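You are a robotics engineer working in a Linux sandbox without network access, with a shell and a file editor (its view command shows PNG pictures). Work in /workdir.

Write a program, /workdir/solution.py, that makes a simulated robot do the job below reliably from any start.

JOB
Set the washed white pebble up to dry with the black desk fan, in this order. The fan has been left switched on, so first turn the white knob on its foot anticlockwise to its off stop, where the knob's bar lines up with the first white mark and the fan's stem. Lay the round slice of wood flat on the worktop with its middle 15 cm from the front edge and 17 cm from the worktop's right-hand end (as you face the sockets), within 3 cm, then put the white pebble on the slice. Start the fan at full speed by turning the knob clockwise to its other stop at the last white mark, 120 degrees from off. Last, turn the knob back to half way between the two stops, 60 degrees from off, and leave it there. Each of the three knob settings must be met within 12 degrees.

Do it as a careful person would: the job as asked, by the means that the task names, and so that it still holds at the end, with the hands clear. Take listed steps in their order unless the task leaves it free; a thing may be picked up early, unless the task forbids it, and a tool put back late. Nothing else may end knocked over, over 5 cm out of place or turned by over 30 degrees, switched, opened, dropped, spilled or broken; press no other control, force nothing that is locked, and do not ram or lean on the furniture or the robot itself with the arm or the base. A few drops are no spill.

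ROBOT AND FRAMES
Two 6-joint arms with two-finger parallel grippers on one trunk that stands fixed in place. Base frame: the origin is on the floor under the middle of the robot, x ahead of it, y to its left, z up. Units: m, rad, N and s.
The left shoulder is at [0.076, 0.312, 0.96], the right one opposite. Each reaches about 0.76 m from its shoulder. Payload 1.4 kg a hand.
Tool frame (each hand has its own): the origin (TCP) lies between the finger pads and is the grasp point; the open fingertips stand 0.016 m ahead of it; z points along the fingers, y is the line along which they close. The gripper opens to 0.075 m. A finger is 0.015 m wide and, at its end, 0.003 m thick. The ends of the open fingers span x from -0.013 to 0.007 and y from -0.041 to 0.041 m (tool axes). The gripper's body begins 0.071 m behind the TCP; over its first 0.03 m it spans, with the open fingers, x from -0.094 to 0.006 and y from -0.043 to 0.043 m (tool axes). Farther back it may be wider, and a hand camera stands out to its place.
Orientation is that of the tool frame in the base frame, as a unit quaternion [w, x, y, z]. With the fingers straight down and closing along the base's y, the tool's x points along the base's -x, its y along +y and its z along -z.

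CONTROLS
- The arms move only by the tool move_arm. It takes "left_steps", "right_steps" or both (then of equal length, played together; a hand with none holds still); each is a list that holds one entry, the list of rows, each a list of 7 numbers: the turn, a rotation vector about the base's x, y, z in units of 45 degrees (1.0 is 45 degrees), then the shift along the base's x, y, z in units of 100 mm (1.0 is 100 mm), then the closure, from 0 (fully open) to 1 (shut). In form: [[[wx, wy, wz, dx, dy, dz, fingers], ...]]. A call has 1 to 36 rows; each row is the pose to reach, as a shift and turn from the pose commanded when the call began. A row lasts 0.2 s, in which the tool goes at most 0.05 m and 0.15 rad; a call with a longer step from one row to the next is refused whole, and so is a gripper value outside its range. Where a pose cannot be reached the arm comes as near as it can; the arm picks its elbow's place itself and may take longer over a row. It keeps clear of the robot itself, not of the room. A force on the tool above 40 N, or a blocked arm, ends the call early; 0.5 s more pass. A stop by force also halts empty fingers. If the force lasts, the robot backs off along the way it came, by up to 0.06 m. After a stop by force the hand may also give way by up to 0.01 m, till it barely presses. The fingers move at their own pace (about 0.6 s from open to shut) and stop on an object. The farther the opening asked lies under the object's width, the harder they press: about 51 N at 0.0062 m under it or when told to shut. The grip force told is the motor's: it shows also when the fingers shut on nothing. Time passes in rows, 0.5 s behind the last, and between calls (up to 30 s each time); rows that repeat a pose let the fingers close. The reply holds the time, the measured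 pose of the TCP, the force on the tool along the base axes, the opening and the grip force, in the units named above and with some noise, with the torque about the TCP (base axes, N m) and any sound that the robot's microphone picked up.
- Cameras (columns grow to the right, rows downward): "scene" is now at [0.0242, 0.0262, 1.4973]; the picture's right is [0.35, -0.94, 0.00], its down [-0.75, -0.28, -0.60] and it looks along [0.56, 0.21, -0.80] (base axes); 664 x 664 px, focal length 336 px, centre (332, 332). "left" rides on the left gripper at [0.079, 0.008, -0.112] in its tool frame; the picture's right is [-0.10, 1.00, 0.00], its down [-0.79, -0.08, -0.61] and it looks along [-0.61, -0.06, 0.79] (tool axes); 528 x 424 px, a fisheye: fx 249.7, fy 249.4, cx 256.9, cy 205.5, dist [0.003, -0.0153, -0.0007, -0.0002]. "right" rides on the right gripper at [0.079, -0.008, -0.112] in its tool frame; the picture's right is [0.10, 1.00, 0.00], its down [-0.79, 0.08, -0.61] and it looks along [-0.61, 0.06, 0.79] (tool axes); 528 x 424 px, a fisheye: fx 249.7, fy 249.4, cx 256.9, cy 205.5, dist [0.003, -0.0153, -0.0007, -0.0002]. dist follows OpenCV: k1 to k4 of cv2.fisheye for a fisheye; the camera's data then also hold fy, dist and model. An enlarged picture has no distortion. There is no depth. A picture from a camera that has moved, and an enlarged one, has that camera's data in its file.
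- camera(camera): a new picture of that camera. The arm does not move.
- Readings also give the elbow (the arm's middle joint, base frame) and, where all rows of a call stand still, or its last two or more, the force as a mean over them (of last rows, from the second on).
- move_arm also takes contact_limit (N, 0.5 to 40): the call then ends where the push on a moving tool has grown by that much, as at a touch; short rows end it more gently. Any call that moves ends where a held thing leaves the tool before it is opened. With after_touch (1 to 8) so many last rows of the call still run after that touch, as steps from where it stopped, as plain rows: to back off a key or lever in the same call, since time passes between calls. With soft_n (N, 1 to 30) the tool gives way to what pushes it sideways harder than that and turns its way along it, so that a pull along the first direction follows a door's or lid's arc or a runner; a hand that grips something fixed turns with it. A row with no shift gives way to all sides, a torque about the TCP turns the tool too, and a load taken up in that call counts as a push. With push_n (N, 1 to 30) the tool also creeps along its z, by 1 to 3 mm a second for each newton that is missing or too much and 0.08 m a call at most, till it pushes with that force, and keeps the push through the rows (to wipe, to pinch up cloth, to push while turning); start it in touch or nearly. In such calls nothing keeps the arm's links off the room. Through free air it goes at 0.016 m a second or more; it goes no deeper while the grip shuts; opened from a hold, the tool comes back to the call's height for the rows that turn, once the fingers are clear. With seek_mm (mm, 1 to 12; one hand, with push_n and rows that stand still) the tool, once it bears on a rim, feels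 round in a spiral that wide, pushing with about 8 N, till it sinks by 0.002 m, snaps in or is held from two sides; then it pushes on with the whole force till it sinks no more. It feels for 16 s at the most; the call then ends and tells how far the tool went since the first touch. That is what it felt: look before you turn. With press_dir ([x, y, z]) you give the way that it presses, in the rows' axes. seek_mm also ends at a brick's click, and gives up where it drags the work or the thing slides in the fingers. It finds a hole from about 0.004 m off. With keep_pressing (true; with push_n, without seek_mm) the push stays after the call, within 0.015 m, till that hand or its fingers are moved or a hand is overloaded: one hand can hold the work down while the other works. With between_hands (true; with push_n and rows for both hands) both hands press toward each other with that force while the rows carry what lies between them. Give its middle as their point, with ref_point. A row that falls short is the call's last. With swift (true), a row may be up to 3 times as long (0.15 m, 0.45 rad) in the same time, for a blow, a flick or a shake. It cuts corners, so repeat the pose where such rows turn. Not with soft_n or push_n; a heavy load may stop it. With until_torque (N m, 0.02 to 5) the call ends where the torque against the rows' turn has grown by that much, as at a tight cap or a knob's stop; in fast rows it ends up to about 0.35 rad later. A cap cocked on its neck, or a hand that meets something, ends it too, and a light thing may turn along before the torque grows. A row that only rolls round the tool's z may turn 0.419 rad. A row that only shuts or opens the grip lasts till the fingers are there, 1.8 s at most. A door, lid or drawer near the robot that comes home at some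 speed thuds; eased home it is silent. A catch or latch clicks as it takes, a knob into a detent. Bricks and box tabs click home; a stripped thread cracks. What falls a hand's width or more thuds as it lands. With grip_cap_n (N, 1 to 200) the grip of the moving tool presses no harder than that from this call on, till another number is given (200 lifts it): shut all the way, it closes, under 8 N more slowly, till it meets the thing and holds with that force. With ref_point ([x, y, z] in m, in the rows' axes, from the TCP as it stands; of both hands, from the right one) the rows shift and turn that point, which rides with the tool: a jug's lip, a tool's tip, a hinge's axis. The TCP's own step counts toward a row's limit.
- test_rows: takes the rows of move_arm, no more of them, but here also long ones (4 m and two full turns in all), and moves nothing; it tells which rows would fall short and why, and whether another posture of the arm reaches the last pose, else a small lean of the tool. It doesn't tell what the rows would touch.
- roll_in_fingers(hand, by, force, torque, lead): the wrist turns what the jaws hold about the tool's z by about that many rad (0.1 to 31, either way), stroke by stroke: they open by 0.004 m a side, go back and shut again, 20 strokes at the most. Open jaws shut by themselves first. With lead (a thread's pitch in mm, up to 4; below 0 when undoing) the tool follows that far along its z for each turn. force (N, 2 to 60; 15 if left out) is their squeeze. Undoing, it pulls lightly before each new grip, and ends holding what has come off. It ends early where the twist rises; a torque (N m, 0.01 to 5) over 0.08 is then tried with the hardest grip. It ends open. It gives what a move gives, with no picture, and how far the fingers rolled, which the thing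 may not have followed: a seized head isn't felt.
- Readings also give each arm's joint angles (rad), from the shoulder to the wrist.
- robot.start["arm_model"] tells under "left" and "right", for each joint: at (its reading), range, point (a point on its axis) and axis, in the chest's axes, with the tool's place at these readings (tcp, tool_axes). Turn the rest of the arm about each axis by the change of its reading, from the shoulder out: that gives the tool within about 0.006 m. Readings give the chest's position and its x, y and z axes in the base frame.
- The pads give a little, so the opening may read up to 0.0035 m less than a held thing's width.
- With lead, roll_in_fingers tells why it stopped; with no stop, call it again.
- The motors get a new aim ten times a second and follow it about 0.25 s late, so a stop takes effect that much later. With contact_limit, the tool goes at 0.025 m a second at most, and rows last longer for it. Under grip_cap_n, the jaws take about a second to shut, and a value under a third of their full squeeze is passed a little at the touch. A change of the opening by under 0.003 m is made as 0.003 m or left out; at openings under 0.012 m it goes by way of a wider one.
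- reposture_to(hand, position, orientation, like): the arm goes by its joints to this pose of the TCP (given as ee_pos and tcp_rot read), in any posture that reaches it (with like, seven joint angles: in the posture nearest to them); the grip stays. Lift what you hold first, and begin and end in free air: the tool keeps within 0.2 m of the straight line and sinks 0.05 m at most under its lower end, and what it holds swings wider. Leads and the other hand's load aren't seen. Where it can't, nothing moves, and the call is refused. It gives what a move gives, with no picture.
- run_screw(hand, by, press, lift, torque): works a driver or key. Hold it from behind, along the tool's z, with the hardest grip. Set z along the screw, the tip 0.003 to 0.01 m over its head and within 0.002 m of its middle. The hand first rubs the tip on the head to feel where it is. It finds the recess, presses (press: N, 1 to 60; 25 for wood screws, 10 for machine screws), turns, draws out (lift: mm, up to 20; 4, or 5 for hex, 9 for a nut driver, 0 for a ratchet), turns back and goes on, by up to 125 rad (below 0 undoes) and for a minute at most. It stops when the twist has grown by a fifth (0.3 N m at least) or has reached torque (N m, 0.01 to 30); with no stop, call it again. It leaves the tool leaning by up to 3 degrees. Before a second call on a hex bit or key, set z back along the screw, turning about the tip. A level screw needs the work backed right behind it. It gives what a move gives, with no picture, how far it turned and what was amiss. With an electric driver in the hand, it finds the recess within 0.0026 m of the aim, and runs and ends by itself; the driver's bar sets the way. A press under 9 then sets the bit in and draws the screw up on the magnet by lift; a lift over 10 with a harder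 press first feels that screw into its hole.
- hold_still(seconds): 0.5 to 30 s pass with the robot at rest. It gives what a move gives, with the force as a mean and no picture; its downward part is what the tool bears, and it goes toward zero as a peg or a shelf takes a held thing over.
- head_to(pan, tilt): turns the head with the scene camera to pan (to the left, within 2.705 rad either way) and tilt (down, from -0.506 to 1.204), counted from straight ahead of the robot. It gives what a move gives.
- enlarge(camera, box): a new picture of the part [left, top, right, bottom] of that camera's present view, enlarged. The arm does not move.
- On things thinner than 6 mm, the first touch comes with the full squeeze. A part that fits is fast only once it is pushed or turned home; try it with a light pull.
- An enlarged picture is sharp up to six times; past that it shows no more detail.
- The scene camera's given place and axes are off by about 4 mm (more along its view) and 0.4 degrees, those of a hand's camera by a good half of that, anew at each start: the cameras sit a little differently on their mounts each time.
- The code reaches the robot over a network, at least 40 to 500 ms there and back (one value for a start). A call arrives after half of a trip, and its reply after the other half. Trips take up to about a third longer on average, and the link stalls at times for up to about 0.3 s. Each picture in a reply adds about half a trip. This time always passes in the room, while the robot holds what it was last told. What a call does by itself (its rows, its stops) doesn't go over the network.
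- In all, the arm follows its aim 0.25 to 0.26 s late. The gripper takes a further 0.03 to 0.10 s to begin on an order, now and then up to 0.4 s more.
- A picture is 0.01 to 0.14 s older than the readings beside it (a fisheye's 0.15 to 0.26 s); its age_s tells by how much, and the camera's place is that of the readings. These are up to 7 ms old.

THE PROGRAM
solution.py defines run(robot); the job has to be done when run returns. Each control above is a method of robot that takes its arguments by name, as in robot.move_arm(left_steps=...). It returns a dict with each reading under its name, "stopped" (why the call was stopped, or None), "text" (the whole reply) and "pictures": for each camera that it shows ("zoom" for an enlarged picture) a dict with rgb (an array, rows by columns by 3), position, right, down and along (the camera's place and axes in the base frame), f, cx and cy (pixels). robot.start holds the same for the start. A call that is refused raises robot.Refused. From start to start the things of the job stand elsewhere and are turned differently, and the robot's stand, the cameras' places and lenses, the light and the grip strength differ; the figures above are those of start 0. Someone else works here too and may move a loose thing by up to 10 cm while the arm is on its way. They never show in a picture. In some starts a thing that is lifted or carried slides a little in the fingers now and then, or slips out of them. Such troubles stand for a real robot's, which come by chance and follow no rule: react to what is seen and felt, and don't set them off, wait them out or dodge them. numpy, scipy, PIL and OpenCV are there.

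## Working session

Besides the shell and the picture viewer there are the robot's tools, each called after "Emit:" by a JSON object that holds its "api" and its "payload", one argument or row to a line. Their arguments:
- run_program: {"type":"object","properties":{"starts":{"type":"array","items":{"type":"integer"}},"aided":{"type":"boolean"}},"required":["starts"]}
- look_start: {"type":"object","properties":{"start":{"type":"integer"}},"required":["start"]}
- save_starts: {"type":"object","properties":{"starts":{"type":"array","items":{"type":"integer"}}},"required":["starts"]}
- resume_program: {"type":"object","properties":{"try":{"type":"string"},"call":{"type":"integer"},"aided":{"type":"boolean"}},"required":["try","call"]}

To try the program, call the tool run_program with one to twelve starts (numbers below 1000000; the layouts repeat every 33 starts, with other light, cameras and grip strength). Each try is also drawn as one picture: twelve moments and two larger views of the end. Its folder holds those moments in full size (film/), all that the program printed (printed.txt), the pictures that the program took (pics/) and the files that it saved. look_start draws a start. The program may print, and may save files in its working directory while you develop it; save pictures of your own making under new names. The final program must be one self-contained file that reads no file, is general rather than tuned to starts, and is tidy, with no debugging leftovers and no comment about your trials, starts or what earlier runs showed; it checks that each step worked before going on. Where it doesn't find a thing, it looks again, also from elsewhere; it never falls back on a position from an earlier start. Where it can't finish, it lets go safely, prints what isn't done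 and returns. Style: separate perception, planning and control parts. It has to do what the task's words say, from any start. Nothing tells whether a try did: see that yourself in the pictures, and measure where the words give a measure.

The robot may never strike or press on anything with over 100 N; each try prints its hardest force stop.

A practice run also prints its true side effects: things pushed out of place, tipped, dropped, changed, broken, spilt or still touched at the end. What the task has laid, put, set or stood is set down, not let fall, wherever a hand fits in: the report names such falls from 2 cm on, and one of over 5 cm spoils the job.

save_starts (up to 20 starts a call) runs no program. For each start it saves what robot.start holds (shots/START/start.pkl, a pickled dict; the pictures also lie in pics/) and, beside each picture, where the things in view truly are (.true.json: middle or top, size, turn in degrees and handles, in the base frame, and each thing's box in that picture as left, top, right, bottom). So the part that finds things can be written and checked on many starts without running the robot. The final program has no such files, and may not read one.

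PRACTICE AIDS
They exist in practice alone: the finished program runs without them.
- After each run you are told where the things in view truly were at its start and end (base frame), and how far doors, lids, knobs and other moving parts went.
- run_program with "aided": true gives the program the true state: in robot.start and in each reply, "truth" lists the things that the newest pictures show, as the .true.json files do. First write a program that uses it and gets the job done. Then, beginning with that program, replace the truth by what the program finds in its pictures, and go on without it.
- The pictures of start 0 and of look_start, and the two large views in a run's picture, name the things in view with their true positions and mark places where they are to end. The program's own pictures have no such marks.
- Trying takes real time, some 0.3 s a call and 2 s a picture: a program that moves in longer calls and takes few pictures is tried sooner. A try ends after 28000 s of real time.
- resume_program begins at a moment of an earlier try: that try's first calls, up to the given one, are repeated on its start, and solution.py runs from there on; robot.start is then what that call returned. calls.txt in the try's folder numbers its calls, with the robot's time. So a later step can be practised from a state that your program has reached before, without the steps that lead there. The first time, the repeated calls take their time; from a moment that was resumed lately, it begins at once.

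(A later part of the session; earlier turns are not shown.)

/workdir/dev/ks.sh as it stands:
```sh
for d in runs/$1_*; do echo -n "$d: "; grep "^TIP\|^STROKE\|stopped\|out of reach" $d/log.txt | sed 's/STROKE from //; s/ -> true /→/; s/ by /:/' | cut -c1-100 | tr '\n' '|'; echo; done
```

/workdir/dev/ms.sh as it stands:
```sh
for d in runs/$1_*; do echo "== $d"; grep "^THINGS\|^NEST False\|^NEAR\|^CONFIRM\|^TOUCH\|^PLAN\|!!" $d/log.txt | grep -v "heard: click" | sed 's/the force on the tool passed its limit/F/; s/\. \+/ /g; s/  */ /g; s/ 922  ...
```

Emit:
{"api": "run_program", "payload": {
  "starts": [34,35,36,37,38,39,40,41,42,43,44,45],
  "aided": true
}}

```text
start 34: the program ran to its end; ended at 429 s after 291 calls; force stops 0; side effects: jug was pushed out of place; picture: runs/030_start34/film.png
truly, at the start (base frame, m): desk fan speed dial middle [0.713, -0.13, 0.957], turned to 85.0 degrees (shut 0.0, open 120.0); wood plaque middle [0.493, 0.114, 0.916], turned -169.0 degrees; spot before the fan top [0.498, -0.13, 0.91], turned 0.0 degrees; white quartz pebble middle [0.606, 0.086, 0.926], turned -21.0 degrees; measuring jug middle [0.528, 0.31, 0.982], turned -90.0 degrees; kettle switch middle [0.671, 0.273, 0.948], turned to 0.0 degrees (shut 0.0, open 14.0); left cupboard door middle [0.397, 0.311, 0.51], turned to 0.0 degrees (shut 0.0, open 94.0); right cupboard door middle [0.397, -0.082, 0.51], turned to 0.0 degrees (shut 0.0, open 94.0)
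truly, at the end (base frame, m): desk fan speed dial middle [0.713, -0.13, 0.957], turned to 59.8 degrees (shut 0.0, open 120.0); wood plaque middle [0.495, -0.125, 0.916], turned -168.0 degrees; spot before the fan top [0.498, -0.13, 0.91], turned 0.0 degrees; white quartz pebble middle [0.5, -0.127, 0.938], turned 123.0 degrees; measuring jug middle [0.561, 0.312, 0.982], turned -47.0 degrees; desk fan vanes middle [0.741, -0.13, 1.175], turned to 264811.5 degrees (shut 0.0, open 180.0); desk fan middle [0.783, -0.13, 1.109], turned -90.0 degrees
truly, parts that move: desk fan speed dial turns from 0 (shut) to 120 (open) degrees: 85 at the start, -0 to 120 on the way, 59.8 at the end; kettle switch turns from 0 (shut) to 14 (open) degrees: 0 at the start, 0 to 0 on the way, 0 at the end; left cupboard door turns from 0 (shut) to 94 (open) degrees: 0 at the start, 0 to 0 on the way, 0 at the end; right cupboard door turns from 0 (shut) to 94 (open) degrees: 0 at the start, 0 to 0 on the way, 0 at the end; desk fan vanes turns from 0 (shut) to 180 (open) degrees: 55.8 at the start, 55.8 to 264812 on the way, 264812 at the end; fan socket switch turns from -7 (shut) to 7 (open) degrees: 7 at the start, 7 to 7 on the way, 7 at the end; kettle socket switch turns from -7 (shut) to 7 (open) degrees: 7 at the start, 7 to 7 on the way, 7 at the end; kettle lid turns from 0 (shut) to 82 (open) degrees: -0 at the start, -0 to -0 on the way, -0 at the end
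Done: the pebble lies on the slice before the fan, which runs at half speed.

start 35: the program ran to its end; ended at 485 s after 269 calls; force stops 0; side effects: none; picture: runs/030_start35/film.png
truly, at the start (base frame, m): desk fan speed dial middle [0.713, -0.13, 0.957], turned to 85.0 degrees (shut 0.0, open 120.0); wood plaque middle [0.495, 0.098, 0.916], turned 77.0 degrees; spot before the fan top [0.498, -0.13, 0.91], turned 0.0 degrees; white quartz pebble middle [0.604, 0.095, 0.926], turned -90.0 degrees; measuring jug middle [0.528, 0.31, 0.982], turned -90.0 degrees; kettle switch middle [0.671, 0.273, 0.948], turned to 0.0 degrees (shut 0.0, open 14.0); left cupboard door middle [0.397, 0.311, 0.51], turned to 0.0 degrees (shut 0.0, open 94.0); right cupboard door middle [0.397, -0.082, 0.51], turned to 0.0 degrees (shut 0.0, open 94.0)
truly, at the end (base frame, m): desk fan speed dial middle [0.713, -0.13, 0.957], turned to 60.0 degrees (shut 0.0, open 120.0); wood plaque middle [0.493, -0.126, 0.916], turned 74.0 degrees; spot before the fan top [0.498, -0.13, 0.91], turned 0.0 degrees; white quartz pebble middle [0.494, -0.135, 0.938], turned -127.0 degrees; measuring jug middle [0.528, 0.31, 0.982], turned -90.0 degrees; desk fan vanes middle [0.741, -0.13, 1.175], turned to 464669.6 degrees (shut 0.0, open 180.0); desk fan middle [0.783, -0.13, 1.109], turned -90.0 degrees
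truly, parts that move: desk fan speed dial turns from 0 (shut) to 120 (open) degrees: 85 at the start, -0 to 120 on the way, 60 at the end; kettle switch turns from 0 (shut) to 14 (open) degrees: 0 at the start, 0 to 0 on the way, 0 at the end; left cupboard door turns from 0 (shut) to 94 (open) degrees: 0 at the start, 0 to 0 on the way, 0 at the end; right cupboard door turns from 0 (shut) to 94 (open) degrees: 0 at the start, 0 to 0 on the way, 0 at the end; desk fan vanes turns from 0 (shut) to 180 (open) degrees: 55.8 at the start, 55.8 to 464670 on the way, 464670 at the end; fan socket switch turns from -7 (shut) to 7 (open) degrees: 7 at the start, 7 to 7 on the way, 7 at the end; kettle socket switch turns from -7 (shut) to 7 (open) degrees: 7 at the start, 7 to 7 on the way, 7 at the end; kettle lid turns from 0 (shut) to 82 (open) degrees: -0 at the start, -0 to -0 on the way, -0 at the end
Done: the pebble lies on the slice before the fan, which runs at half speed.

start 36: the program ran to its end; ended at 343 s after 202 calls; force stops 0; side effects: none; picture: runs/030_start36/film.png
truly, at the start (base frame, m): desk fan speed dial middle [0.663, -0.18, 0.957], turned to 85.0 degrees (shut 0.0, open 120.0); wood plaque middle [0.401, 0.078, 0.916], turned 48.0 degrees; spot before the fan top [0.448, -0.18, 0.91], turned 0.0 degrees; white quartz pebble middle [0.553, 0.017, 0.926], turned -123.0 degrees; measuring jug middle [0.478, 0.26, 0.982], turned -90.0 degrees; desk fan middle [0.733, -0.18, 1.109], turned -90.0 degrees
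truly, at the end (base frame, m): desk fan speed dial middle [0.663, -0.18, 0.957], turned to 59.8 degrees (shut 0.0, open 120.0); wood plaque middle [0.447, -0.182, 0.916], turned 47.0 degrees; spot before the fan top [0.448, -0.18, 0.91], turned 0.0 degrees; white quartz pebble middle [0.449, -0.177, 0.938], turned -138.0 degrees; measuring jug middle [0.478, 0.26, 0.982], turned -90.0 degrees; desk fan vanes middle [0.691, -0.18, 1.175], turned to 328185.3 degrees (shut 0.0, open 180.0); desk fan middle [0.733, -0.18, 1.109], turned -90.0 degrees; kettle switch middle [0.621, 0.223, 0.948], turned to 0.0 degrees (shut 0.0, open 14.0)
truly, parts that move: desk fan speed dial turns from 0 (shut) to 120 (open) degrees: 85 at the start, -0 to 120 on the way, 59.8 at the end; kettle switch turns from 0 (shut) to 14 (open) degrees: 0 at the start, 0 to 0 on the way, 0 at the end; desk fan vanes turns from 0 (shut) to 180 (open) degrees: 55.8 at the start, 55.8 to 328185 on the way, 328185 at the end; fan socket switch turns from -7 (shut) to 7 (open) degrees: 7 at the start, 7 to 7 on the way, 7 at the end; kettle socket switch turns from -7 (shut) to 7 (open) degrees: 7 at the start, 7 to 7 on the way, 7 at the end; kettle lid turns from 0 (shut) to 82 (open) degrees: -0 at the start, -0 to -0 on the way, -0 at the end; left cupboard door turns from 0 (shut) to 94 (open) degrees: 0 at the start, 0 to 0 on the way, 0 at the end; right cupboard door turns from 0 (shut) to 94 (open) degrees: 0 at the start, 0 to 0 on the way, 0 at the end
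Done: the pebble lies on the slice before the fan, which runs at half speed.

start 37: the program ran to its end; ended at 378 s after 258 calls; force stops 0; side effects: none; picture: runs/030_start37/film.png
truly, at the start (base frame, m): desk fan speed dial middle [0.713, -0.13, 0.957], turned to 85.0 degrees (shut 0.0, open 120.0); wood plaque middle [0.407, 0.062, 0.916], turned -167.0 degrees; spot before the fan top [0.498, -0.13, 0.91], turned 0.0 degrees; white quartz pebble middle [0.592, 0.044, 0.926], turned -138.0 degrees; measuring jug middle [0.528, 0.31, 0.982], turned -90.0 degrees; kettle switch middle [0.671, 0.273, 0.948], turned to 0.0 degrees (shut 0.0, open 14.0); left cupboard door middle [0.397, 0.311, 0.51], turned to 0.0 degrees (shut 0.0, open 94.0); right cupboard door middle [0.397, -0.082, 0.51], turned to 0.0 degrees (shut 0.0, open 94.0)
truly, at the end (base frame, m): desk fan speed dial middle [0.713, -0.13, 0.957], turned to 60.2 degrees (shut 0.0, open 120.0); wood plaque middle [0.492, -0.132, 0.916], turned -166.0 degrees; spot before the fan top [0.498, -0.13, 0.91], turned 0.0 degrees; white quartz pebble middle [0.496, -0.133, 0.938], turned -157.0 degrees; measuring jug middle [0.528, 0.31, 0.982], turned -90.0 degrees; desk fan vanes middle [0.741, -0.13, 1.175], turned to 436569.6 degrees (shut 0.0, open 180.0); desk fan middle [0.783, -0.13, 1.109], turned -90.0 degrees
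truly, parts that move: desk fan speed dial turns from 0 (shut) to 120 (open) degrees: 85 at the start, -0 to 120 on the way, 60.2 at the end; kettle switch turns from 0 (shut) to 14 (open) degrees: 0 at the start, 0 to 0 on the way, 0 at the end; left cupboard door turns from 0 (shut) to 94 (open) degrees: 0 at the start, 0 to 0 on the way, 0 at the end; right cupboard door turns from 0 (shut) to 94 (open) degrees: 0 at the start, 0 to 0 on the way, 0 at the end; desk fan vanes turns from 0 (shut) to 180 (open) degrees: 55.8 at the start, 55.8 to 436570 on the way, 436570 at the end; fan socket switch turns from -7 (shut) to 7 (open) degrees: 7 at the start, 7 to 7 on the way, 7 at the end; kettle socket switch turns from -7 (shut) to 7 (open) degrees: 7 at the start, 7 to 7 on the way, 7 at the end; kettle lid turns from 0 (shut) to 82 (open) degrees: -0 at the start, -0 to -0 on the way, -0 at the end
Done: the pebble lies on the slice before the fan, which runs at half speed.

start 38: the program ran to its end; ended at 441 s after 283 calls; force stops 0; side effects: none; picture: runs/030_start38/film.png
truly, at the start (base frame, m): desk fan speed dial middle [0.663, -0.03, 0.957], turned to 85.0 degrees (shut 0.0, open 120.0); wood plaque middle [0.41, 0.231, 0.916], turned -77.0 degrees; spot before the fan top [0.448, -0.03, 0.91], turned 0.0 degrees; white quartz pebble middle [0.534, 0.178, 0.926], turned -133.0 degrees; measuring jug middle [0.478, 0.41, 0.982], turned -90.0 degrees; kettle switch middle [0.621, 0.373, 0.948], turned to 0.0 degrees (shut 0.0, open 14.0); desk fan middle [0.733, -0.03, 1.109], turned -90.0 degrees
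truly, at the end (base frame, m): desk fan speed dial middle [0.663, -0.03, 0.957], turned to 60.0 degrees (shut 0.0, open 120.0); wood plaque middle [0.444, -0.035, 0.916], turned -76.0 degrees; spot before the fan top [0.448, -0.03, 0.91], turned 0.0 degrees; white quartz pebble middle [0.45, -0.029, 0.938], turned -160.0 degrees; measuring jug middle [0.478, 0.41, 0.982], turned -90.0 degrees; kettle switch middle [0.621, 0.373, 0.948], turned to 0.0 degrees (shut 0.0, open 14.0); desk fan vanes middle [0.691, -0.03, 1.175], turned to 364704.7 degrees (shut 0.0, open 180.0); desk fan middle [0.733, -0.03, 1.109], turned -90.0 degrees
truly, parts that move: desk fan speed dial turns from 0 (shut) to 120 (open) degrees: 85 at the start, -0 to 120 on the way, 60 at the end; kettle switch turns from 0 (shut) to 14 (open) degrees: 0 at the start, 0 to 0 on the way, 0 at the end; desk fan vanes turns from 0 (shut) to 180 (open) degrees: 55.8 at the start, 55.8 to 364705 on the way, 364705 at the end; fan socket switch turns from -7 (shut) to 7 (open) degrees: 7 at the start, 7 to 7 on the way, 7 at the end; kettle socket switch turns from -7 (shut) to 7 (open) degrees: 7 at the start, 7 to 7 on the way, 7 at the end; kettle lid turns from 0 (shut) to 82 (open) degrees: -0 at the start, -0 to -0 on the way, -0 at the end; left cupboard door turns from 0 (shut) to 94 (open) degrees: 0 at the start, 0 to 0 on the way, 0 at the end; right cupboard door turns from 0 (shut) to 94 (open) degrees: 0 at the start, 0 to 0 on the way, 0 at the end
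Done: the pebble lies on the slice before the fan, which runs at half speed.

start 39: the program ran to its end; ended at 368 s after 209 calls; force stops 0; side effects: none; picture: runs/030_start39/film.png
truly, at the start (base frame, m): desk fan speed dial middle [0.713, -0.13, 0.957], turned to 85.0 degrees (shut 0.0, open 120.0); wood plaque middle [0.517, 0.036, 0.916], turned -103.0 degrees; spot before the fan top [0.498, -0.13, 0.91], turned 0.0 degrees; white quartz pebble middle [0.624, 0.083, 0.926], turned -77.0 degrees; measuring jug middle [0.528, 0.31, 0.982], turned -90.0 degrees; kettle switch middle [0.671, 0.273, 0.948], turned to 0.0 degrees (shut 0.0, open 14.0); left cupboard door middle [0.397, 0.311, 0.51], turned to 0.0 degrees (shut 0.0, open 94.0); right cupboard door middle [0.397, -0.082, 0.51], turned to 0.0 degrees (shut 0.0, open 94.0)
truly, at the end (base frame, m): desk fan speed dial middle [0.713, -0.13, 0.957], turned to 59.9 degrees (shut 0.0, open 120.0); wood plaque middle [0.49, -0.125, 0.916], turned -108.0 degrees; spot before the fan top [0.498, -0.13, 0.91], turned 0.0 degrees; white quartz pebble middle [0.493, -0.126, 0.938], turned -100.0 degrees; measuring jug middle [0.528, 0.31, 0.982], turned -90.0 degrees; desk fan vanes middle [0.741, -0.13, 1.175], turned to 348065.4 degrees (shut 0.0, open 180.0); desk fan middle [0.783, -0.13, 1.109], turned -90.0 degrees
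truly, parts that move: desk fan speed dial turns from 0 (shut) to 120 (open) degrees: 85 at the start, -0 to 120 on the way, 59.9 at the end; kettle switch turns from 0 (shut) to 14 (open) degrees: 0 at the start, 0 to 0 on the way, 0 at the end; left cupboard door turns from 0 (shut) to 94 (open) degrees: 0 at the start, 0 to 0 on the way, 0 at the end; right cupboard door turns from 0 (shut) to 94 (open) degrees: 0 at the start, 0 to 0 on the way, 0 at the end; desk fan vanes turns from 0 (shut) to 180 (open) degrees: 55.8 at the start, 55.8 to 348065 on the way, 348065 at the end; fan socket switch turns from -7 (shut) to 7 (open) degrees: 7 at the start, 7 to 7 on the way, 7 at the end; kettle socket switch turns from -7 (shut) to 7 (open) degrees: 7 at the start, 7 to 7 on the way, 7 at the end; kettle lid turns from 0 (shut) to 82 (open) degrees: -0 at the start, -0 to -0 on the way, -0 at the end
Done: the pebble lies on the slice before the fan, which runs at half speed.

start 40: the program ran to its end; ended at 270 s after 207 calls; force stops 0; side effects: none; picture: runs/030_start40/film.png
truly, at the start (base frame, m): desk fan speed dial middle [0.713, -0.13, 0.957], turned to 85.0 degrees (shut 0.0, open 120.0); wood plaque middle [0.465, -0.015, 0.916], turned -164.0 degrees; spot before the fan top [0.498, -0.13, 0.91], turned 0.0 degrees; white quartz pebble middle [0.6, 0.059, 0.926], turned -161.0 degrees; measuring jug middle [0.528, 0.31, 0.982], turned -90.0 degrees; kettle switch middle [0.671, 0.273, 0.948], turned to 0.0 degrees (shut 0.0, open 14.0); left cupboard door middle [0.397, 0.311, 0.51], turned to 0.0 degrees (shut 0.0, open 94.0); right cupboard door middle [0.397, -0.082, 0.51], turned to 0.0 degrees (shut 0.0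, open 94.0)
truly, at the end (base frame, m): desk fan speed dial middle [0.713, -0.13, 0.957], turned to 60.0 degrees (shut 0.0, open 120.0); wood plaque middle [0.493, -0.139, 0.916], turned -166.0 degrees; spot before the fan top [0.498, -0.13, 0.91], turned 0.0 degrees; white quartz pebble middle [0.495, -0.144, 0.938], turned 179.0 degrees; measuring jug middle [0.528, 0.31, 0.982], turned -90.0 degrees; desk fan vanes middle [0.741, -0.13, 1.175], turned to 251461.6 degrees (shut 0.0, open 180.0); desk fan middle [0.783, -0.13, 1.109], turned -90.0 degrees
truly, parts that move: desk fan speed dial turns from 0 (shut) to 120 (open) degrees: 85 at the start, -0 to 120 on the way, 60 at the end; kettle switch turns from 0 (shut) to 14 (open) degrees: 0 at the start, 0 to 0 on the way, 0 at the end; left cupboard door turns from 0 (shut) to 94 (open) degrees: 0 at the start, 0 to 0 on the way, 0 at the end; right cupboard door turns from 0 (shut) to 94 (open) degrees: 0 at the start, 0 to 0 on the way, 0 at the end; desk fan vanes turns from 0 (shut) to 180 (open) degrees: 55.8 at the start, 55.8 to 251462 on the way, 251462 at the end; fan socket switch turns from -7 (shut) to 7 (open) degrees: 7 at the start, 7 to 7 on the way, 7 at the end; kettle socket switch turns from -7 (shut) to 7 (open) degrees: 7 at the start, 7 to 7 on the way, 7 at the end; kettle lid turns from 0 (shut) to 82 (open) degrees: -0 at the start, -0 to -0 on the way, -0 at the end
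Done: the pebble lies on the slice before the fan, which runs at half speed.

start 41: the program ran to its end; ended at 318 s after 221 calls; force stops 0; side effects: none; picture: runs/030_start41/film.png
truly, at the start (base frame, m): desk fan speed dial middle [0.713, -0.13, 0.957], turned to 85.0 degrees (shut 0.0, open 120.0); wood plaque middle [0.437, 0.042, 0.916], turned -165.0 degrees; spot before the fan top [0.498, -0.13, 0.91], turned 0.0 degrees; white quartz pebble middle [0.585, 0.026, 0.926], turned 135.0 degrees; measuring jug middle [0.528, 0.31, 0.982], turned -90.0 degrees; kettle switch middle [0.671, 0.273, 0.948], turned to 0.0 degrees (shut 0.0, open 14.0); left cupboard door middle [0.397, 0.311, 0.51], turned to 0.0 degrees (shut 0.0, open 94.0); right cupboard door middle [0.397, -0.082, 0.51], turned to 0.0 degrees (shut 0.0, open 94.0)
truly, at the end (base frame, m): desk fan speed dial middle [0.713, -0.13, 0.957], turned to 59.9 degrees (shut 0.0, open 120.0); wood plaque middle [0.486, -0.126, 0.916], turned -166.0 degrees; spot before the fan top [0.498, -0.13, 0.91], turned 0.0 degrees; white quartz pebble middle [0.489, -0.126, 0.938], turned 117.0 degrees; measuring jug middle [0.528, 0.31, 0.982], turned -90.0 degrees; desk fan vanes middle [0.741, -0.13, 1.175], turned to 341183.6 degrees (shut 0.0, open 180.0); desk fan middle [0.783, -0.13, 1.109], turned -90.0 degrees
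truly, parts that move: desk fan speed dial turns from 0 (shut) to 120 (open) degrees: 85 at the start, -0 to 120 on the way, 59.9 at the end; kettle switch turns from 0 (shut) to 14 (open) degrees: 0 at the start, 0 to 0 on the way, 0 at the end; left cupboard door turns from 0 (shut) to 94 (open) degrees: 0 at the start, 0 to 0 on the way, 0 at the end; right cupboard door turns from 0 (shut) to 94 (open) degrees: 0 at the start, 0 to 0 on the way, 0 at the end; desk fan vanes turns from 0 (shut) to 180 (open) degrees: 55.8 at the start, 55.8 to 341184 on the way, 341184 at the end; fan socket switch turns from -7 (shut) to 7 (open) degrees: 7 at the start, 7 to 7 on the way, 7 at the end; kettle socket switch turns from -7 (shut) to 7 (open) degrees: 7 at the start, 7 to 7 on the way, 7 at the end; kettle lid turns from 0 (shut) to 82 (open) degrees: -0 at the start, -0 to -0 on the way, -0 at the end
Done: the pebble lies on the slice before the fan, which runs at half speed.

start 42: the program ran to its end; ended at 334 s after 210 calls; force stops 0; side effects: none; picture: runs/030_start42/film.png
truly, at the start (base frame, m): desk fan speed dial middle [0.713, -0.13, 0.957], turned to 85.0 degrees (shut 0.0, open 120.0); wood plaque middle [0.488, 0.048, 0.916], turned 151.0 degrees; spot before the fan top [0.498, -0.13, 0.91], turned 0.0 degrees; white quartz pebble middle [0.62, 0.055, 0.926], turned -171.0 degrees; measuring jug middle [0.528, 0.31, 0.982], turned -90.0 degrees; kettle switch middle [0.671, 0.273, 0.948], turned to 0.0 degrees (shut 0.0, open 14.0); left cupboard door middle [0.397, 0.311, 0.51], turned to 0.0 degrees (shut 0.0, open 94.0); right cupboard door middle [0.397, -0.082, 0.51], turned to 0.0 degrees (shut 0.0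, open 94.0)
truly, at the end (base frame, m): desk fan speed dial middle [0.713, -0.13, 0.957], turned to 59.9 degrees (shut 0.0, open 120.0); wood plaque middle [0.494, -0.127, 0.916], turned 153.0 degrees; spot before the fan top [0.498, -0.13, 0.91], turned 0.0 degrees; white quartz pebble middle [0.499, -0.124, 0.938], turned 168.0 degrees; measuring jug middle [0.528, 0.31, 0.982], turned -90.0 degrees; desk fan vanes middle [0.741, -0.13, 1.175], turned to 303154.6 degrees (shut 0.0, open 180.0); desk fan middle [0.783, -0.13, 1.109], turned -90.0 degrees
truly, parts that move: desk fan speed dial turns from 0 (shut) to 120 (open) degrees: 85 at the start, -0 to 120 on the way, 59.9 at the end; kettle switch turns from 0 (shut) to 14 (open) degrees: 0 at the start, 0 to 0 on the way, 0 at the end; left cupboard door turns from 0 (shut) to 94 (open) degrees: 0 at the start, 0 to 0 on the way, 0 at the end; right cupboard door turns from 0 (shut) to 94 (open) degrees: 0 at the start, 0 to 0 on the way, 0 at the end; desk fan vanes turns from 0 (shut) to 180 (open) degrees: 55.8 at the start, 55.8 to 303155 on the way, 303155 at the end; fan socket switch turns from -7 (shut) to 7 (open) degrees: 7 at the start, 7 to 7 on the way, 7 at the end; kettle socket switch turns from -7 (shut) to 7 (open) degrees: 7 at the start, 7 to 7 on the way, 7 at the end; kettle lid turns from 0 (shut) to 82 (open) degrees: -0 at the start, -0 to -0 on the way, -0 at the end
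Done: the pebble lies on the slice before the fan, which runs at half speed.

start 43: the program ran to its end; ended at 460 s after 268 calls; force stops 0; side effects: none; picture: runs/030_start43/film.png
truly, at the start (base frame, m): desk fan speed dial middle [0.663, -0.03, 0.957], turned to 85.0 degrees (shut 0.0, open 120.0); wood plaque middle [0.368, 0.223, 0.916], turned -118.0 degrees; spot before the fan top [0.448, -0.03, 0.91], turned 0.0 degrees; white quartz pebble middle [0.566, 0.197, 0.926], turned -81.0 degrees; measuring jug middle [0.478, 0.41, 0.982], turned -90.0 degrees; kettle switch middle [0.621, 0.373, 0.948], turned to 0.0 degrees (shut 0.0, open 14.0); desk fan middle [0.733, -0.03, 1.109], turned -90.0 degrees
truly, at the end (base frame, m): desk fan speed dial middle [0.663, -0.03, 0.957], turned to 59.8 degrees (shut 0.0, open 120.0); wood plaque middle [0.443, -0.027, 0.916], turned -112.0 degrees; spot before the fan top [0.448, -0.03, 0.91], turned 0.0 degrees; white quartz pebble middle [0.452, -0.011, 0.938], turned -110.0 degrees; measuring jug middle [0.478, 0.41, 0.982], turned -90.0 degrees; kettle switch middle [0.621, 0.373, 0.948], turned to 0.0 degrees (shut 0.0, open 14.0); desk fan vanes middle [0.691, -0.03, 1.175], turned to 416721.5 degrees (shut 0.0, open 180.0); desk fan middle [0.733, -0.03, 1.109], turned -90.0 degrees
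truly, parts that move: desk fan speed dial turns from 0 (shut) to 120 (open) degrees: 85 at the start, -0 to 120 on the way, 59.8 at the end; kettle switch turns from 0 (shut) to 14 (open) degrees: 0 at the start, 0 to 0 on the way, 0 at the end; desk fan vanes turns from 0 (shut) to 180 (open) degrees: 55.8 at the start, 55.8 to 416722 on the way, 416722 at the end; fan socket switch turns from -7 (shut) to 7 (open) degrees: 7 at the start, 7 to 7 on the way, 7 at the end; kettle socket switch turns from -7 (shut) to 7 (open) degrees: 7 at the start, 7 to 7 on the way, 7 at the end; kettle lid turns from 0 (shut) to 82 (open) degrees: -0 at the start, -0 to -0 on the way, -0 at the end; left cupboard door turns from 0 (shut) to 94 (open) degrees: 0 at the start, 0 to 0 on the way, 0 at the end; right cupboard door turns from 0 (shut) to 94 (open) degrees: 0 at the start, 0 to 0 on the way, 0 at the end
Done: the pebble lies on the slice before the fan, which runs at half speed.

start 44: the program ran to its end; ended at 323 s after 218 calls; force stops 0; side effects: none; picture: runs/030_start44/film.png
truly, at the start (base frame, m): desk fan speed dial middle [0.713, -0.13, 0.957], turned to 85.0 degrees (shut 0.0, open 120.0); wood plaque middle [0.421, 0.013, 0.916], turned 15.0 degrees; spot before the fan top [0.498, -0.13, 0.91], turned 0.0 degrees; white quartz pebble middle [0.62, 0.075, 0.926], turned 34.0 degrees; measuring jug middle [0.528, 0.31, 0.982], turned -90.0 degrees; kettle switch middle [0.671, 0.273, 0.948], turned to 0.0 degrees (shut 0.0, open 14.0); left cupboard door middle [0.397, 0.311, 0.51], turned to 0.0 degrees (shut 0.0, open 94.0); right cupboard door middle [0.397, -0.082, 0.51], turned to 0.0 degrees (shut 0.0, open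 94.0)
truly, at the end (base frame, m): desk fan speed dial middle [0.713, -0.13, 0.957], turned to 59.9 degrees (shut 0.0, open 120.0); wood plaque middle [0.493, -0.124, 0.916], turned 19.0 degrees; spot before the fan top [0.498, -0.13, 0.91], turned 0.0 degrees; white quartz pebble middle [0.497, -0.122, 0.938], turned 11.0 degrees; measuring jug middle [0.528, 0.31, 0.982], turned -90.0 degrees; desk fan vanes middle [0.741, -0.13, 1.175], turned to 394313.1 degrees (shut 0.0, open 180.0); desk fan middle [0.783, -0.13, 1.109], turned -90.0 degrees
truly, parts that move: desk fan speed dial turns from 0 (shut) to 120 (open) degrees: 85 at the start, -0 to 120 on the way, 59.9 at the end; kettle switch turns from 0 (shut) to 14 (open) degrees: 0 at the start, 0 to 0 on the way, 0 at the end; left cupboard door turns from 0 (shut) to 94 (open) degrees: 0 at the start, 0 to 0 on the way, 0 at the end; right cupboard door turns from 0 (shut) to 94 (open) degrees: 0 at the start, 0 to 0 on the way, 0 at the end; desk fan vanes turns from 0 (shut) to 180 (open) degrees: 55.8 at the start, 55.8 to 394313 on the way, 394313 at the end; fan socket switch turns from -7 (shut) to 7 (open) degrees: 7 at the start, 7 to 7 on the way, 7 at the end; kettle socket switch turns from -7 (shut) to 7 (open) degrees: 7 at the start, 7 to 7 on the way, 7 at the end; kettle lid turns from 0 (shut) to 82 (open) degrees: -0 at the start, -0 to -0 on the way, -0 at the end
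Done: the pebble lies on the slice before the fan, which runs at half speed.

start 45: the program ran to its end; ended at 287 s after 210 calls; force stops 0; side effects: none; picture: runs/030_start45/film.png
truly, at the start (base frame, m): desk fan speed dial middle [0.713, -0.13, 0.957], turned to 85.0 degrees (shut 0.0, open 120.0); wood plaque middle [0.443, -0.041, 0.916], turned 117.0 degrees; spot before the fan top [0.498, -0.13, 0.91], turned 0.0 degrees; white quartz pebble middle [0.602, 0.021, 0.926], turned 15.0 degrees; measuring jug middle [0.528, 0.31, 0.982], turned -90.0 degrees; kettle switch middle [0.671, 0.273, 0.948], turned to 0.0 degrees (shut 0.0, open 14.0); left cupboard door middle [0.397, 0.311, 0.51], turned to 0.0 degrees (shut 0.0, open 94.0); right cupboard door middle [0.397, -0.082, 0.51], turned to 0.0 degrees (shut 0.0, open 94.0)
truly, at the end (base frame, m): desk fan speed dial middle [0.713, -0.13, 0.957], turned to 60.1 degrees (shut 0.0, open 120.0); wood plaque middle [0.485, -0.136, 0.916], turned 112.0 degrees; spot before the fan top [0.498, -0.13, 0.91], turned 0.0 degrees; white quartz pebble middle [0.489, -0.135, 0.938], turned -4.0 degrees; measuring jug middle [0.528, 0.31, 0.982], turned -90.0 degrees; desk fan vanes middle [0.741, -0.13, 1.175], turned to 286591.2 degrees (shut 0.0, open 180.0); desk fan middle [0.783, -0.13, 1.109], turned -90.0 degrees
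truly, parts that move: desk fan speed dial turns from 0 (shut) to 120 (open) degrees: 85 at the start, -0 to 120 on the way, 60.1 at the end; kettle switch turns from 0 (shut) to 14 (open) degrees: 0 at the start, 0 to 0 on the way, 0 at the end; left cupboard door turns from 0 (shut) to 94 (open) degrees: 0 at the start, 0 to 0 on the way, 0 at the end; right cupboard door turns from 0 (shut) to 94 (open) degrees: 0 at the start, 0 to 0 on the way, 0 at the end; desk fan vanes turns from 0 (shut) to 180 (open) degrees: 55.8 at the start, 55.8 to 286591 on the way, 286591 at the end; fan socket switch turns from -7 (shut) to 7 (open) degrees: 7 at the start, 7 to 7 on the way, 7 at the end; kettle socket switch turns from -7 (shut) to 7 (open) degrees: 7 at the start, 7 to 7 on the way, 7 at the end; kettle lid turns from 0 (shut) to 82 (open) degrees: -0 at the start, -0 to -0 on the way, -0 at the end
Done: the pebble lies on the slice before the fan, which runs at half speed.
```

```bash
cd /workdir; sh dev/ms.sh 030 | awk '/== runs/{p=($2~/start3[45]/)} p'; sh dev/ms.sh 030 | grep -c "NEST False"; sh dev/ms.sh 030 | grep "== \|None\|False\|!!\|leeway [1-9]"; sh dev/ks.sh 030
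```

```text
== runs/030_start34
THINGS [483.8 114.5] [596.7 89.6 926.5] goal [ 489.5 -126.8] true [493 114] [606 86 926.]
PLAN draw l h24 p42 to [458.6 98.1] leeway 0.0
NEAR [1.9 5 0 ]
NEAR None
CONFIRM False error [1.9 5 0 ]
THINGS [512.7 192] [596.6 89.6 926.5] goal [ 489.5 -126.8] true [523 192] [606 86 926.]
PLAN draw l h0 p37 to [428.4 143 ] leeway 60.0
NEAR [ 0.2 6.5 -0.1]
NEAR [2 0.7 0 ]
CONFIRM True error [ 0.2 6.5 -0.1]
TOUCH error [ 0.2 6.5 -2.4]
THINGS [413.9 146.5] [596.7 89.6 926.5] goal [ 489.5 -126.8] true [423 146] [606 86 926.]
PLAN draw r h72 p49 to [459.2 -36.9] leeway 15.0
NEAR [12.6 1 0.9]
NEAR [ 0.6 -0.1 2.1]
CONFIRM True error [12.6 1 0.9]
TOUCH error [12.6 1 2.8]
THINGS [457.6 -39.1] [596.7 89.6 926.5] goal [ 489.5 -126.8] true [465 -40] [606 86 926.]
PLAN draw r h96 p37 to [ 489.5 -126.8] leeway 0.0
NEAR [8 1 0.4]
NEAR [ 1.7 -1.1 -0.1]
CONFIRM True error [8 1 0.4]
TOUCH error [8 1 1.3]
THINGS [ 486.7 -130.1] [596.7 89.6 926.5] goal [ 489.5 -126.8] true [ 494 -132] [606 86 926.]
PLAN carry l h-21 p46 -> l h-45 p46 [ 486.7 -130.1]
NEAR [3.2 6.6 0 ]
NEAR [-0.4 -0.9 -0.5]
CONFIRM True error [3.2 6.6 0 ]
TOUCH error [ 3.2 6.6 -2.6]
TOUCH error [ 3.2 6.6 -0.7]
THINGS [ 487.6 -126.9] [ 494.5 -197.8 926.5] goal [ 489.5 -126.8] true [ 495 -129] [ 503 -203 926.]
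PLAN carry r h13 p37 -> r h22 p37 [ 487.6 -126.9]
NEAR [ 8 -4.2 0 ]
NEAR [-0.5 1.7 -1.4]
CONFIRM True error [ 8 -4.2 0 ]
TOUCH error [ 8 -4.2 8.5]
TOUCH error [ 8 -4.2 9.2]
THINGS [ 487.4 -123.9] [ 491.3 -123.3 938.5] goal [ 489.5 -126.8] true [ 495 -125] [ 500 -127 938.]
THINGS [ 487.5 -123.9] [ 491.2 -123.3 938.5] goal [ 489.5 -126.8] true [ 495 -125] [ 500 -127 938.]
== runs/030_start35
THINGS [491.9 105.2] [602 104.2 926.5] goal [ 492.2 -122.7] true [495 98] [604 95 926.]
PLAN draw l h0 p37 to [462.2 102.3] leeway 0.0
NEAR [ 0.2 5.8 -8.7]
NEAR [4.8 0.6 1.5]
CONFIRM True error [ 0.2 5.8 -8.7]
TOUCH error [ 0.2 5.8 -6.1]
THINGS [452.3 110.8] [601.7 104.1 926.5] goal [ 492.2 -122.7] true [455 104] [604 95 926.]
PLAN draw l h24 p37 to [432.2 102.3] leeway 0.0
NEAR [-2.4 5.8 -3.4]
NEAR [-0.3 0.8 -3 ]
CONFIRM True error [-2.4 5.8 -3.4]
TOUCH error [-2.4 5.8 -3.2]
THINGS [422.2 106.9] [601.7 104.2 926.5] goal [ 492.2 -122.7] true [426 100] [604 95 926.]
PLAN draw r h96 p46 to [ 492.2 -122.7] leeway 0.0
NEAR [-2.6 -2.6 0 ]
NEAR [-1.9 -3.4 -0.4]
CONFIRM True error [-2.6 -2.6 0 ]
TOUCH error [-2.6 -2.6 4.4]
THINGS [ 489.5 -118.7] [601.7 104.1 926.5] goal [ 492.2 -122.7] true [ 493 -126] [604 95 926.]
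PLAN carry l h-10 p42 -> l h-44 p42 [ 489.5 -118.7]
NEAR [ 0.7 3 -6.1]
NEAR [-0.2 -0.8 -1.4]
CONFIRM True error [ 0.7 3 -6.1]
TOUCH error [ 0.7 3 -7.4]
TOUCH error [ 0.7 3 -5.1]
THINGS [ 489.5 -118.6] [ 490.2 -126.1 938.5] goal [ 492.2 -122.7] true [ 493 -126] [ 494 -135 938.]
THINGS [ 489.6 -118.6] [ 490.2 -126 938.5] goal [ 492.2 -122.7] true [ 493 -126] [ 494 -135 938.]
1
== runs/030_start34
NEAR None
CONFIRM False error [1.9 5 0 ]
PLAN draw l h0 p37 to [428.4 143 ] leeway 60.0
PLAN draw r h72 p49 to [459.2 -36.9] leeway 15.0
== runs/030_start35
== runs/030_start36
== runs/030_start37
== runs/030_start38
PLAN draw l h60 p42 to [353.4 147.2] leeway 15.0
NEST False true [342 206]
== runs/030_start39
NEAR None
CONFIRM False error [-3.7 3.7 9.7]
== runs/030_start40
== runs/030_start41
== runs/030_start42
== runs/030_start43
== runs/030_start44
NEAR None
CONFIRM False error [13.3 11.4 1.5]
== runs/030_start45
NEAR None
CONFIRM False error [-4.9 -0.8 -4.2]
runs/030_start34: TIP [-1.6  0.  -1.5]|85:-88→0.0|-1:125→60.5|60:64→119.9|119:-59→82.8|83:-23→59.6|
runs/030_start35: TIP [-1.7 -1.  -0.2]|85:-88→-0.0|-0:125→60.4|60:64→79.9|80:44→119.7|120:-59→79.2|80:-19→60.1|
runs/030_start36: TIP [ 1.6 -1.2  0.9]|86:-88→-0.0|0:125→60.1|60:65→119.3|120:-59→89.6|90:-29→59.5|
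runs/030_start37: TIP [0.8 0.3 1.5]|85:-89→0.0|-0:125→60.5|60:64→75.8|76:48→94.7|95:30→119.6|119:-59→82.7|83:-22→50.9|50:10→60.4|
runs/030_start38: TIP [ 1.5 -1.1 -2.2]|85:-89→0.1|-1:125→48.2|48:77→80.0|80:44→119.5|120:-59→80.5|80:-20→60.0|
runs/030_start39: TIP [-0.9 -0.1 -1.3]|85:-89→0.0|-0:125→60.3|60:64→119.4|120:-59→76.5|77:-17→59.7|
runs/030_start40: TIP [ 1.9 -0.7 -3.1]|86:-89→-0.0|0:125→60.4|60:64→119.7|120:-59→82.3|83:-22→60.1|
runs/030_start41: TIP [ 0.1  1.5 -0.2]|86:-89→0.0|0:125→69.5|70:55→119.4|120:-59→119.4|120:-59→85.1|86:-25→59.7|
runs/030_start42: TIP [ 2.3  0.9 -3.6]|85:-89→-0.0|-0:124→59.5|59:65→120.0|120:-60→78.1|78:-18→59.8|
runs/030_start43: TIP [ 0.2 -1.5  4.2]|85:-89→-0.0|-1:125→46.7|45:79→78.0|78:46→120.0|120:-60→79.7|80:-19→59.6|
runs/030_start44: TIP [-0.8 -2.3  0.9]|85:-89→0.0|-0:125→60.5|60:64→120.0|120:-59→119.4|119:-59→80.8|81:-21→59.7|
runs/030_start45: TIP [-3.1  0.3  3.2]|85:-89→0.0|-0:124→60.4|60:64→119.6|120:-60→77.1|77:-17→60.2|
```

View /workdir/runs/030_start34/film.png

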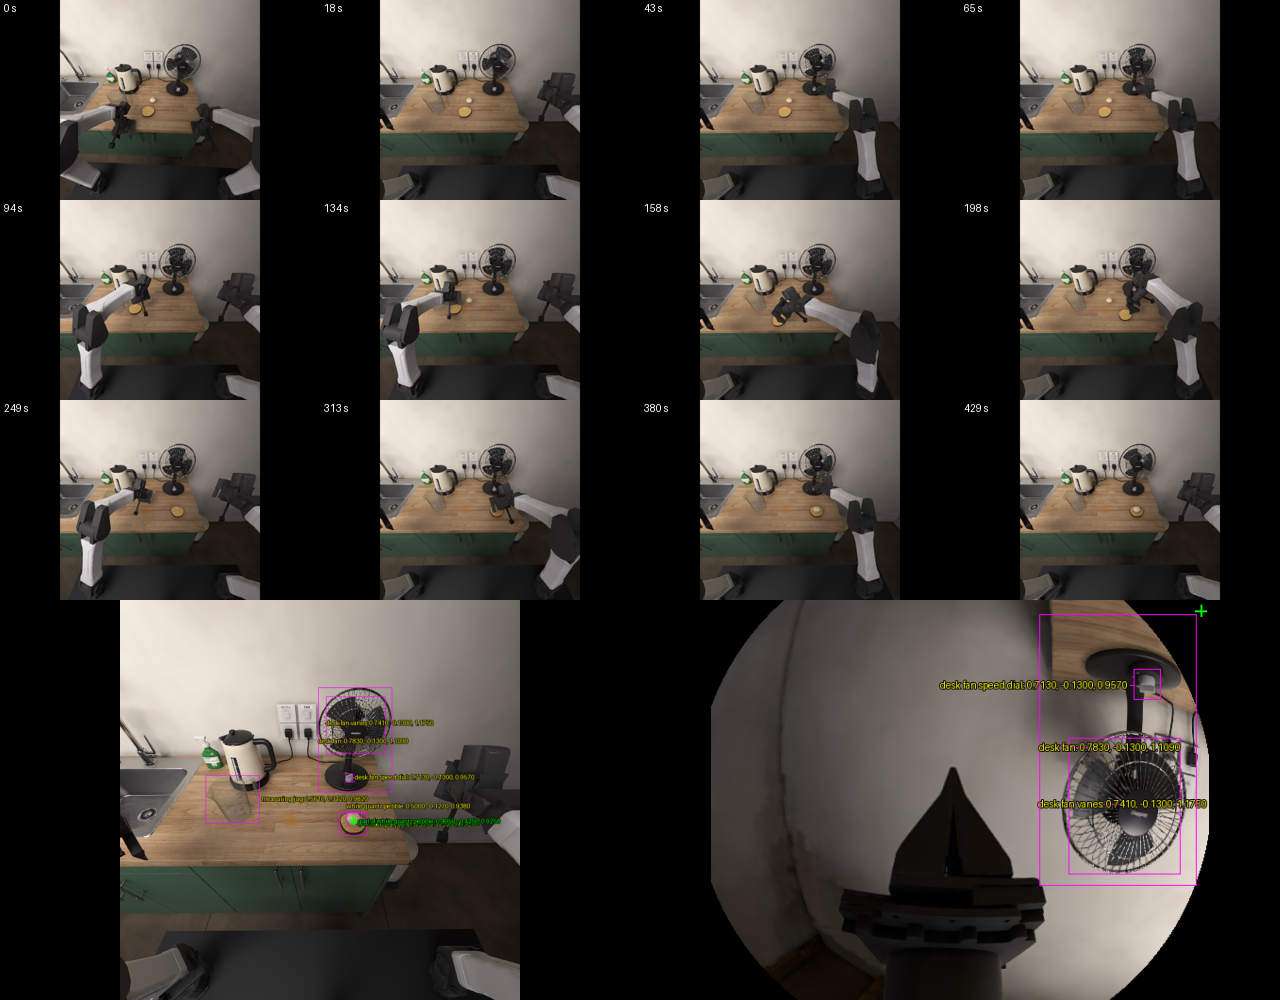

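```bash
cd /workdir; python - <<'EOF'
import json
for t in json.load(open('shots/1/pics/000_scene.true.json'))['things']:
    if 'jug' in t['name'] or 'kettle' in t['name']: print(t)
EOF
awk '/PLAN carry/{n++} n==1' runs/030_start34/log.txt | grep -v "SEE\|pic" | sed -n '5,20p' | cut -c1-170; ls runs | sed 's/_.*//' | uniq -c | tr '\n' ' '; ls dev; for r in runs/00* runs/01[0-8]*; do if grep -q "def slide\|def drag" $r/solution.py; then echo -n "$r "; fi; done
```

```text
{'name': 'measuring jug', 'centre': [0.528, 0.31, 0.982], 'size': [0.173, 0.12, 0.145], 'yaw': -90.0, 'tilt': 0, 'foot_top_z': [0.91, 1.055], 'handles': [[0.528, 0.23, 0.99]], 'box': [100, 325, 204, 383]}
{'name': 'kettle switch', 'centre': [0.671, 0.273, 0.948], 'handles': [[0.667, 0.27, 0.952]], 'moves': 'turns', 'axis': [0.5, -0.87, 0.0], 'pivot': [0.705, 0.292, 0.948], 'now': 0.0, 'shut_open': [0.0, 14.0], 'box': [190, 326, 203, 340]}
  mv l [587.3 101.4 970.7] lag [0.9 0.8 3.5] dq [-2 -6  0 -3 -1  0] F [-4.2  1.4 -1.6] gap 0.0751 dial 0.0
NEAR [-0.4 -0.9 -0.5]
CONFIRM True error [3.2 6.6 0. ]
  mv l [588.8 101.1 926.9] lag [-0.6  1.1 -8.2] dq [-2 11  9 -9 -1  2] F [-0.5 -0.1  1.3] gap 0.0751 dial 0.0
  mv l [590.5 100.5 922. ] lag [ -2.3   1.7 -13.3] dq [ -2  14  20 -15  -3   1] F [ 1.1 -0.5  4. ] gap 0.0751 dial 0.0
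TOUCH error [ 3.2  6.6 -2.6]
  mv l [588.9 101.5 922.4] lag [-0.7  0.7  1.8] dq [-1 -1 -9 17 -2  2] F [-3.5  0.9 -1.6] gap 0.0751 dial 0.0
  mv l [588.1 101.6 922.4] lag [0.1 0.6 1.8] dq [ -2   0 -10  14  -3   0] F [ 1.7 -1.3  1. ] gap 0.0446 dial 0.0
  mv l [581.  104.6 937.5] lag [ 7.2 -2.4 20.9] dq [ -1 -21 -20 -13   0   3] F [-0.4  0.  -4.2] gap 0.0446 dial 0.0
  mv l [ 476.7 -109.   942. ] lag [ 4.6 -4.2 12.9] dq [  0 -13  -5 -25  -1  -3] F [ 5.  -3.1 -0.7] gap 0.0446 dial 0.0
  mv l [ 480.5 -111.6  950. ] lag [ 2.8 -4.2 10.1] dq [  1 -11  -2 -23  -3  -2] F [ 7.2 -8.1  1.7] gap 0.0446 dial 0.0
  mv l [ 478.5 -112.6  948.9] lag [ 5.  -4.5 12.4] dq [  0  -9 -10 -23   1  -5] F [-3.3  3.8 -2.9] gap 0.0446 dial 0.0
  mv l [ 485.8 -119.2  936.7] lag [-2.3  2.1 -8.3] dq [  1  -1  29 -16   1  -4] F [ 1.1 -1.8  2.5] gap 0.0446 dial 0.0
  mv l [ 488.8 -122.3  935.7] lag [ -5.3   5.2 -17.3] dq [ 1  6 37 -5  3 -3] F [ 3.5 -3.6  3.6] gap 0.0446 dial 0.0
TOUCH error [ 3.2  6.6 -0.7]
  mv l [ 485.3 -118.4  937. ] lag [-1.8  1.3 -1. ] dq [ 1 -1  0 12  1 -3] F [-3.2  3.1 -1.9] gap 0.0446 dial 0.0
      1 003       1 004       1 005       1 006       1 007       3 008       3 009       1 010       1 011       3 012       4 013       3 014       2 015       2 016       4 017       2 018       6 019       4 020       3 021       6 022       8 023       3 024       7 025       1 026       1 027       5 028       1 029      12 030 10_map_old.py
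base.py
e1.py
e10.py
e11.py
e2.py
e3.py
e4.py
e5.py
e6.py
e7.py
e8.py
e9.py
fitdim.py
kid.py
knob0.py
ks.sh
lib0.py
log.py
ms.sh
peb.py
pebs.pkl
plotid.py
prof.py
reach.py
seg.py
sheet.py
show.py
slices.pkl
sub.py
summ.py
t1.py
t10.py
t11.py
t12.py
t13.py
t14.py
t15.py
t16.py
t2.py
t3.py
t4.py
t5.py
t6.py
t7.py
t8.py
t9.py
tknob.py
runs/015_start0 runs/015_start1 runs/016_start0 runs/016_start1 
```

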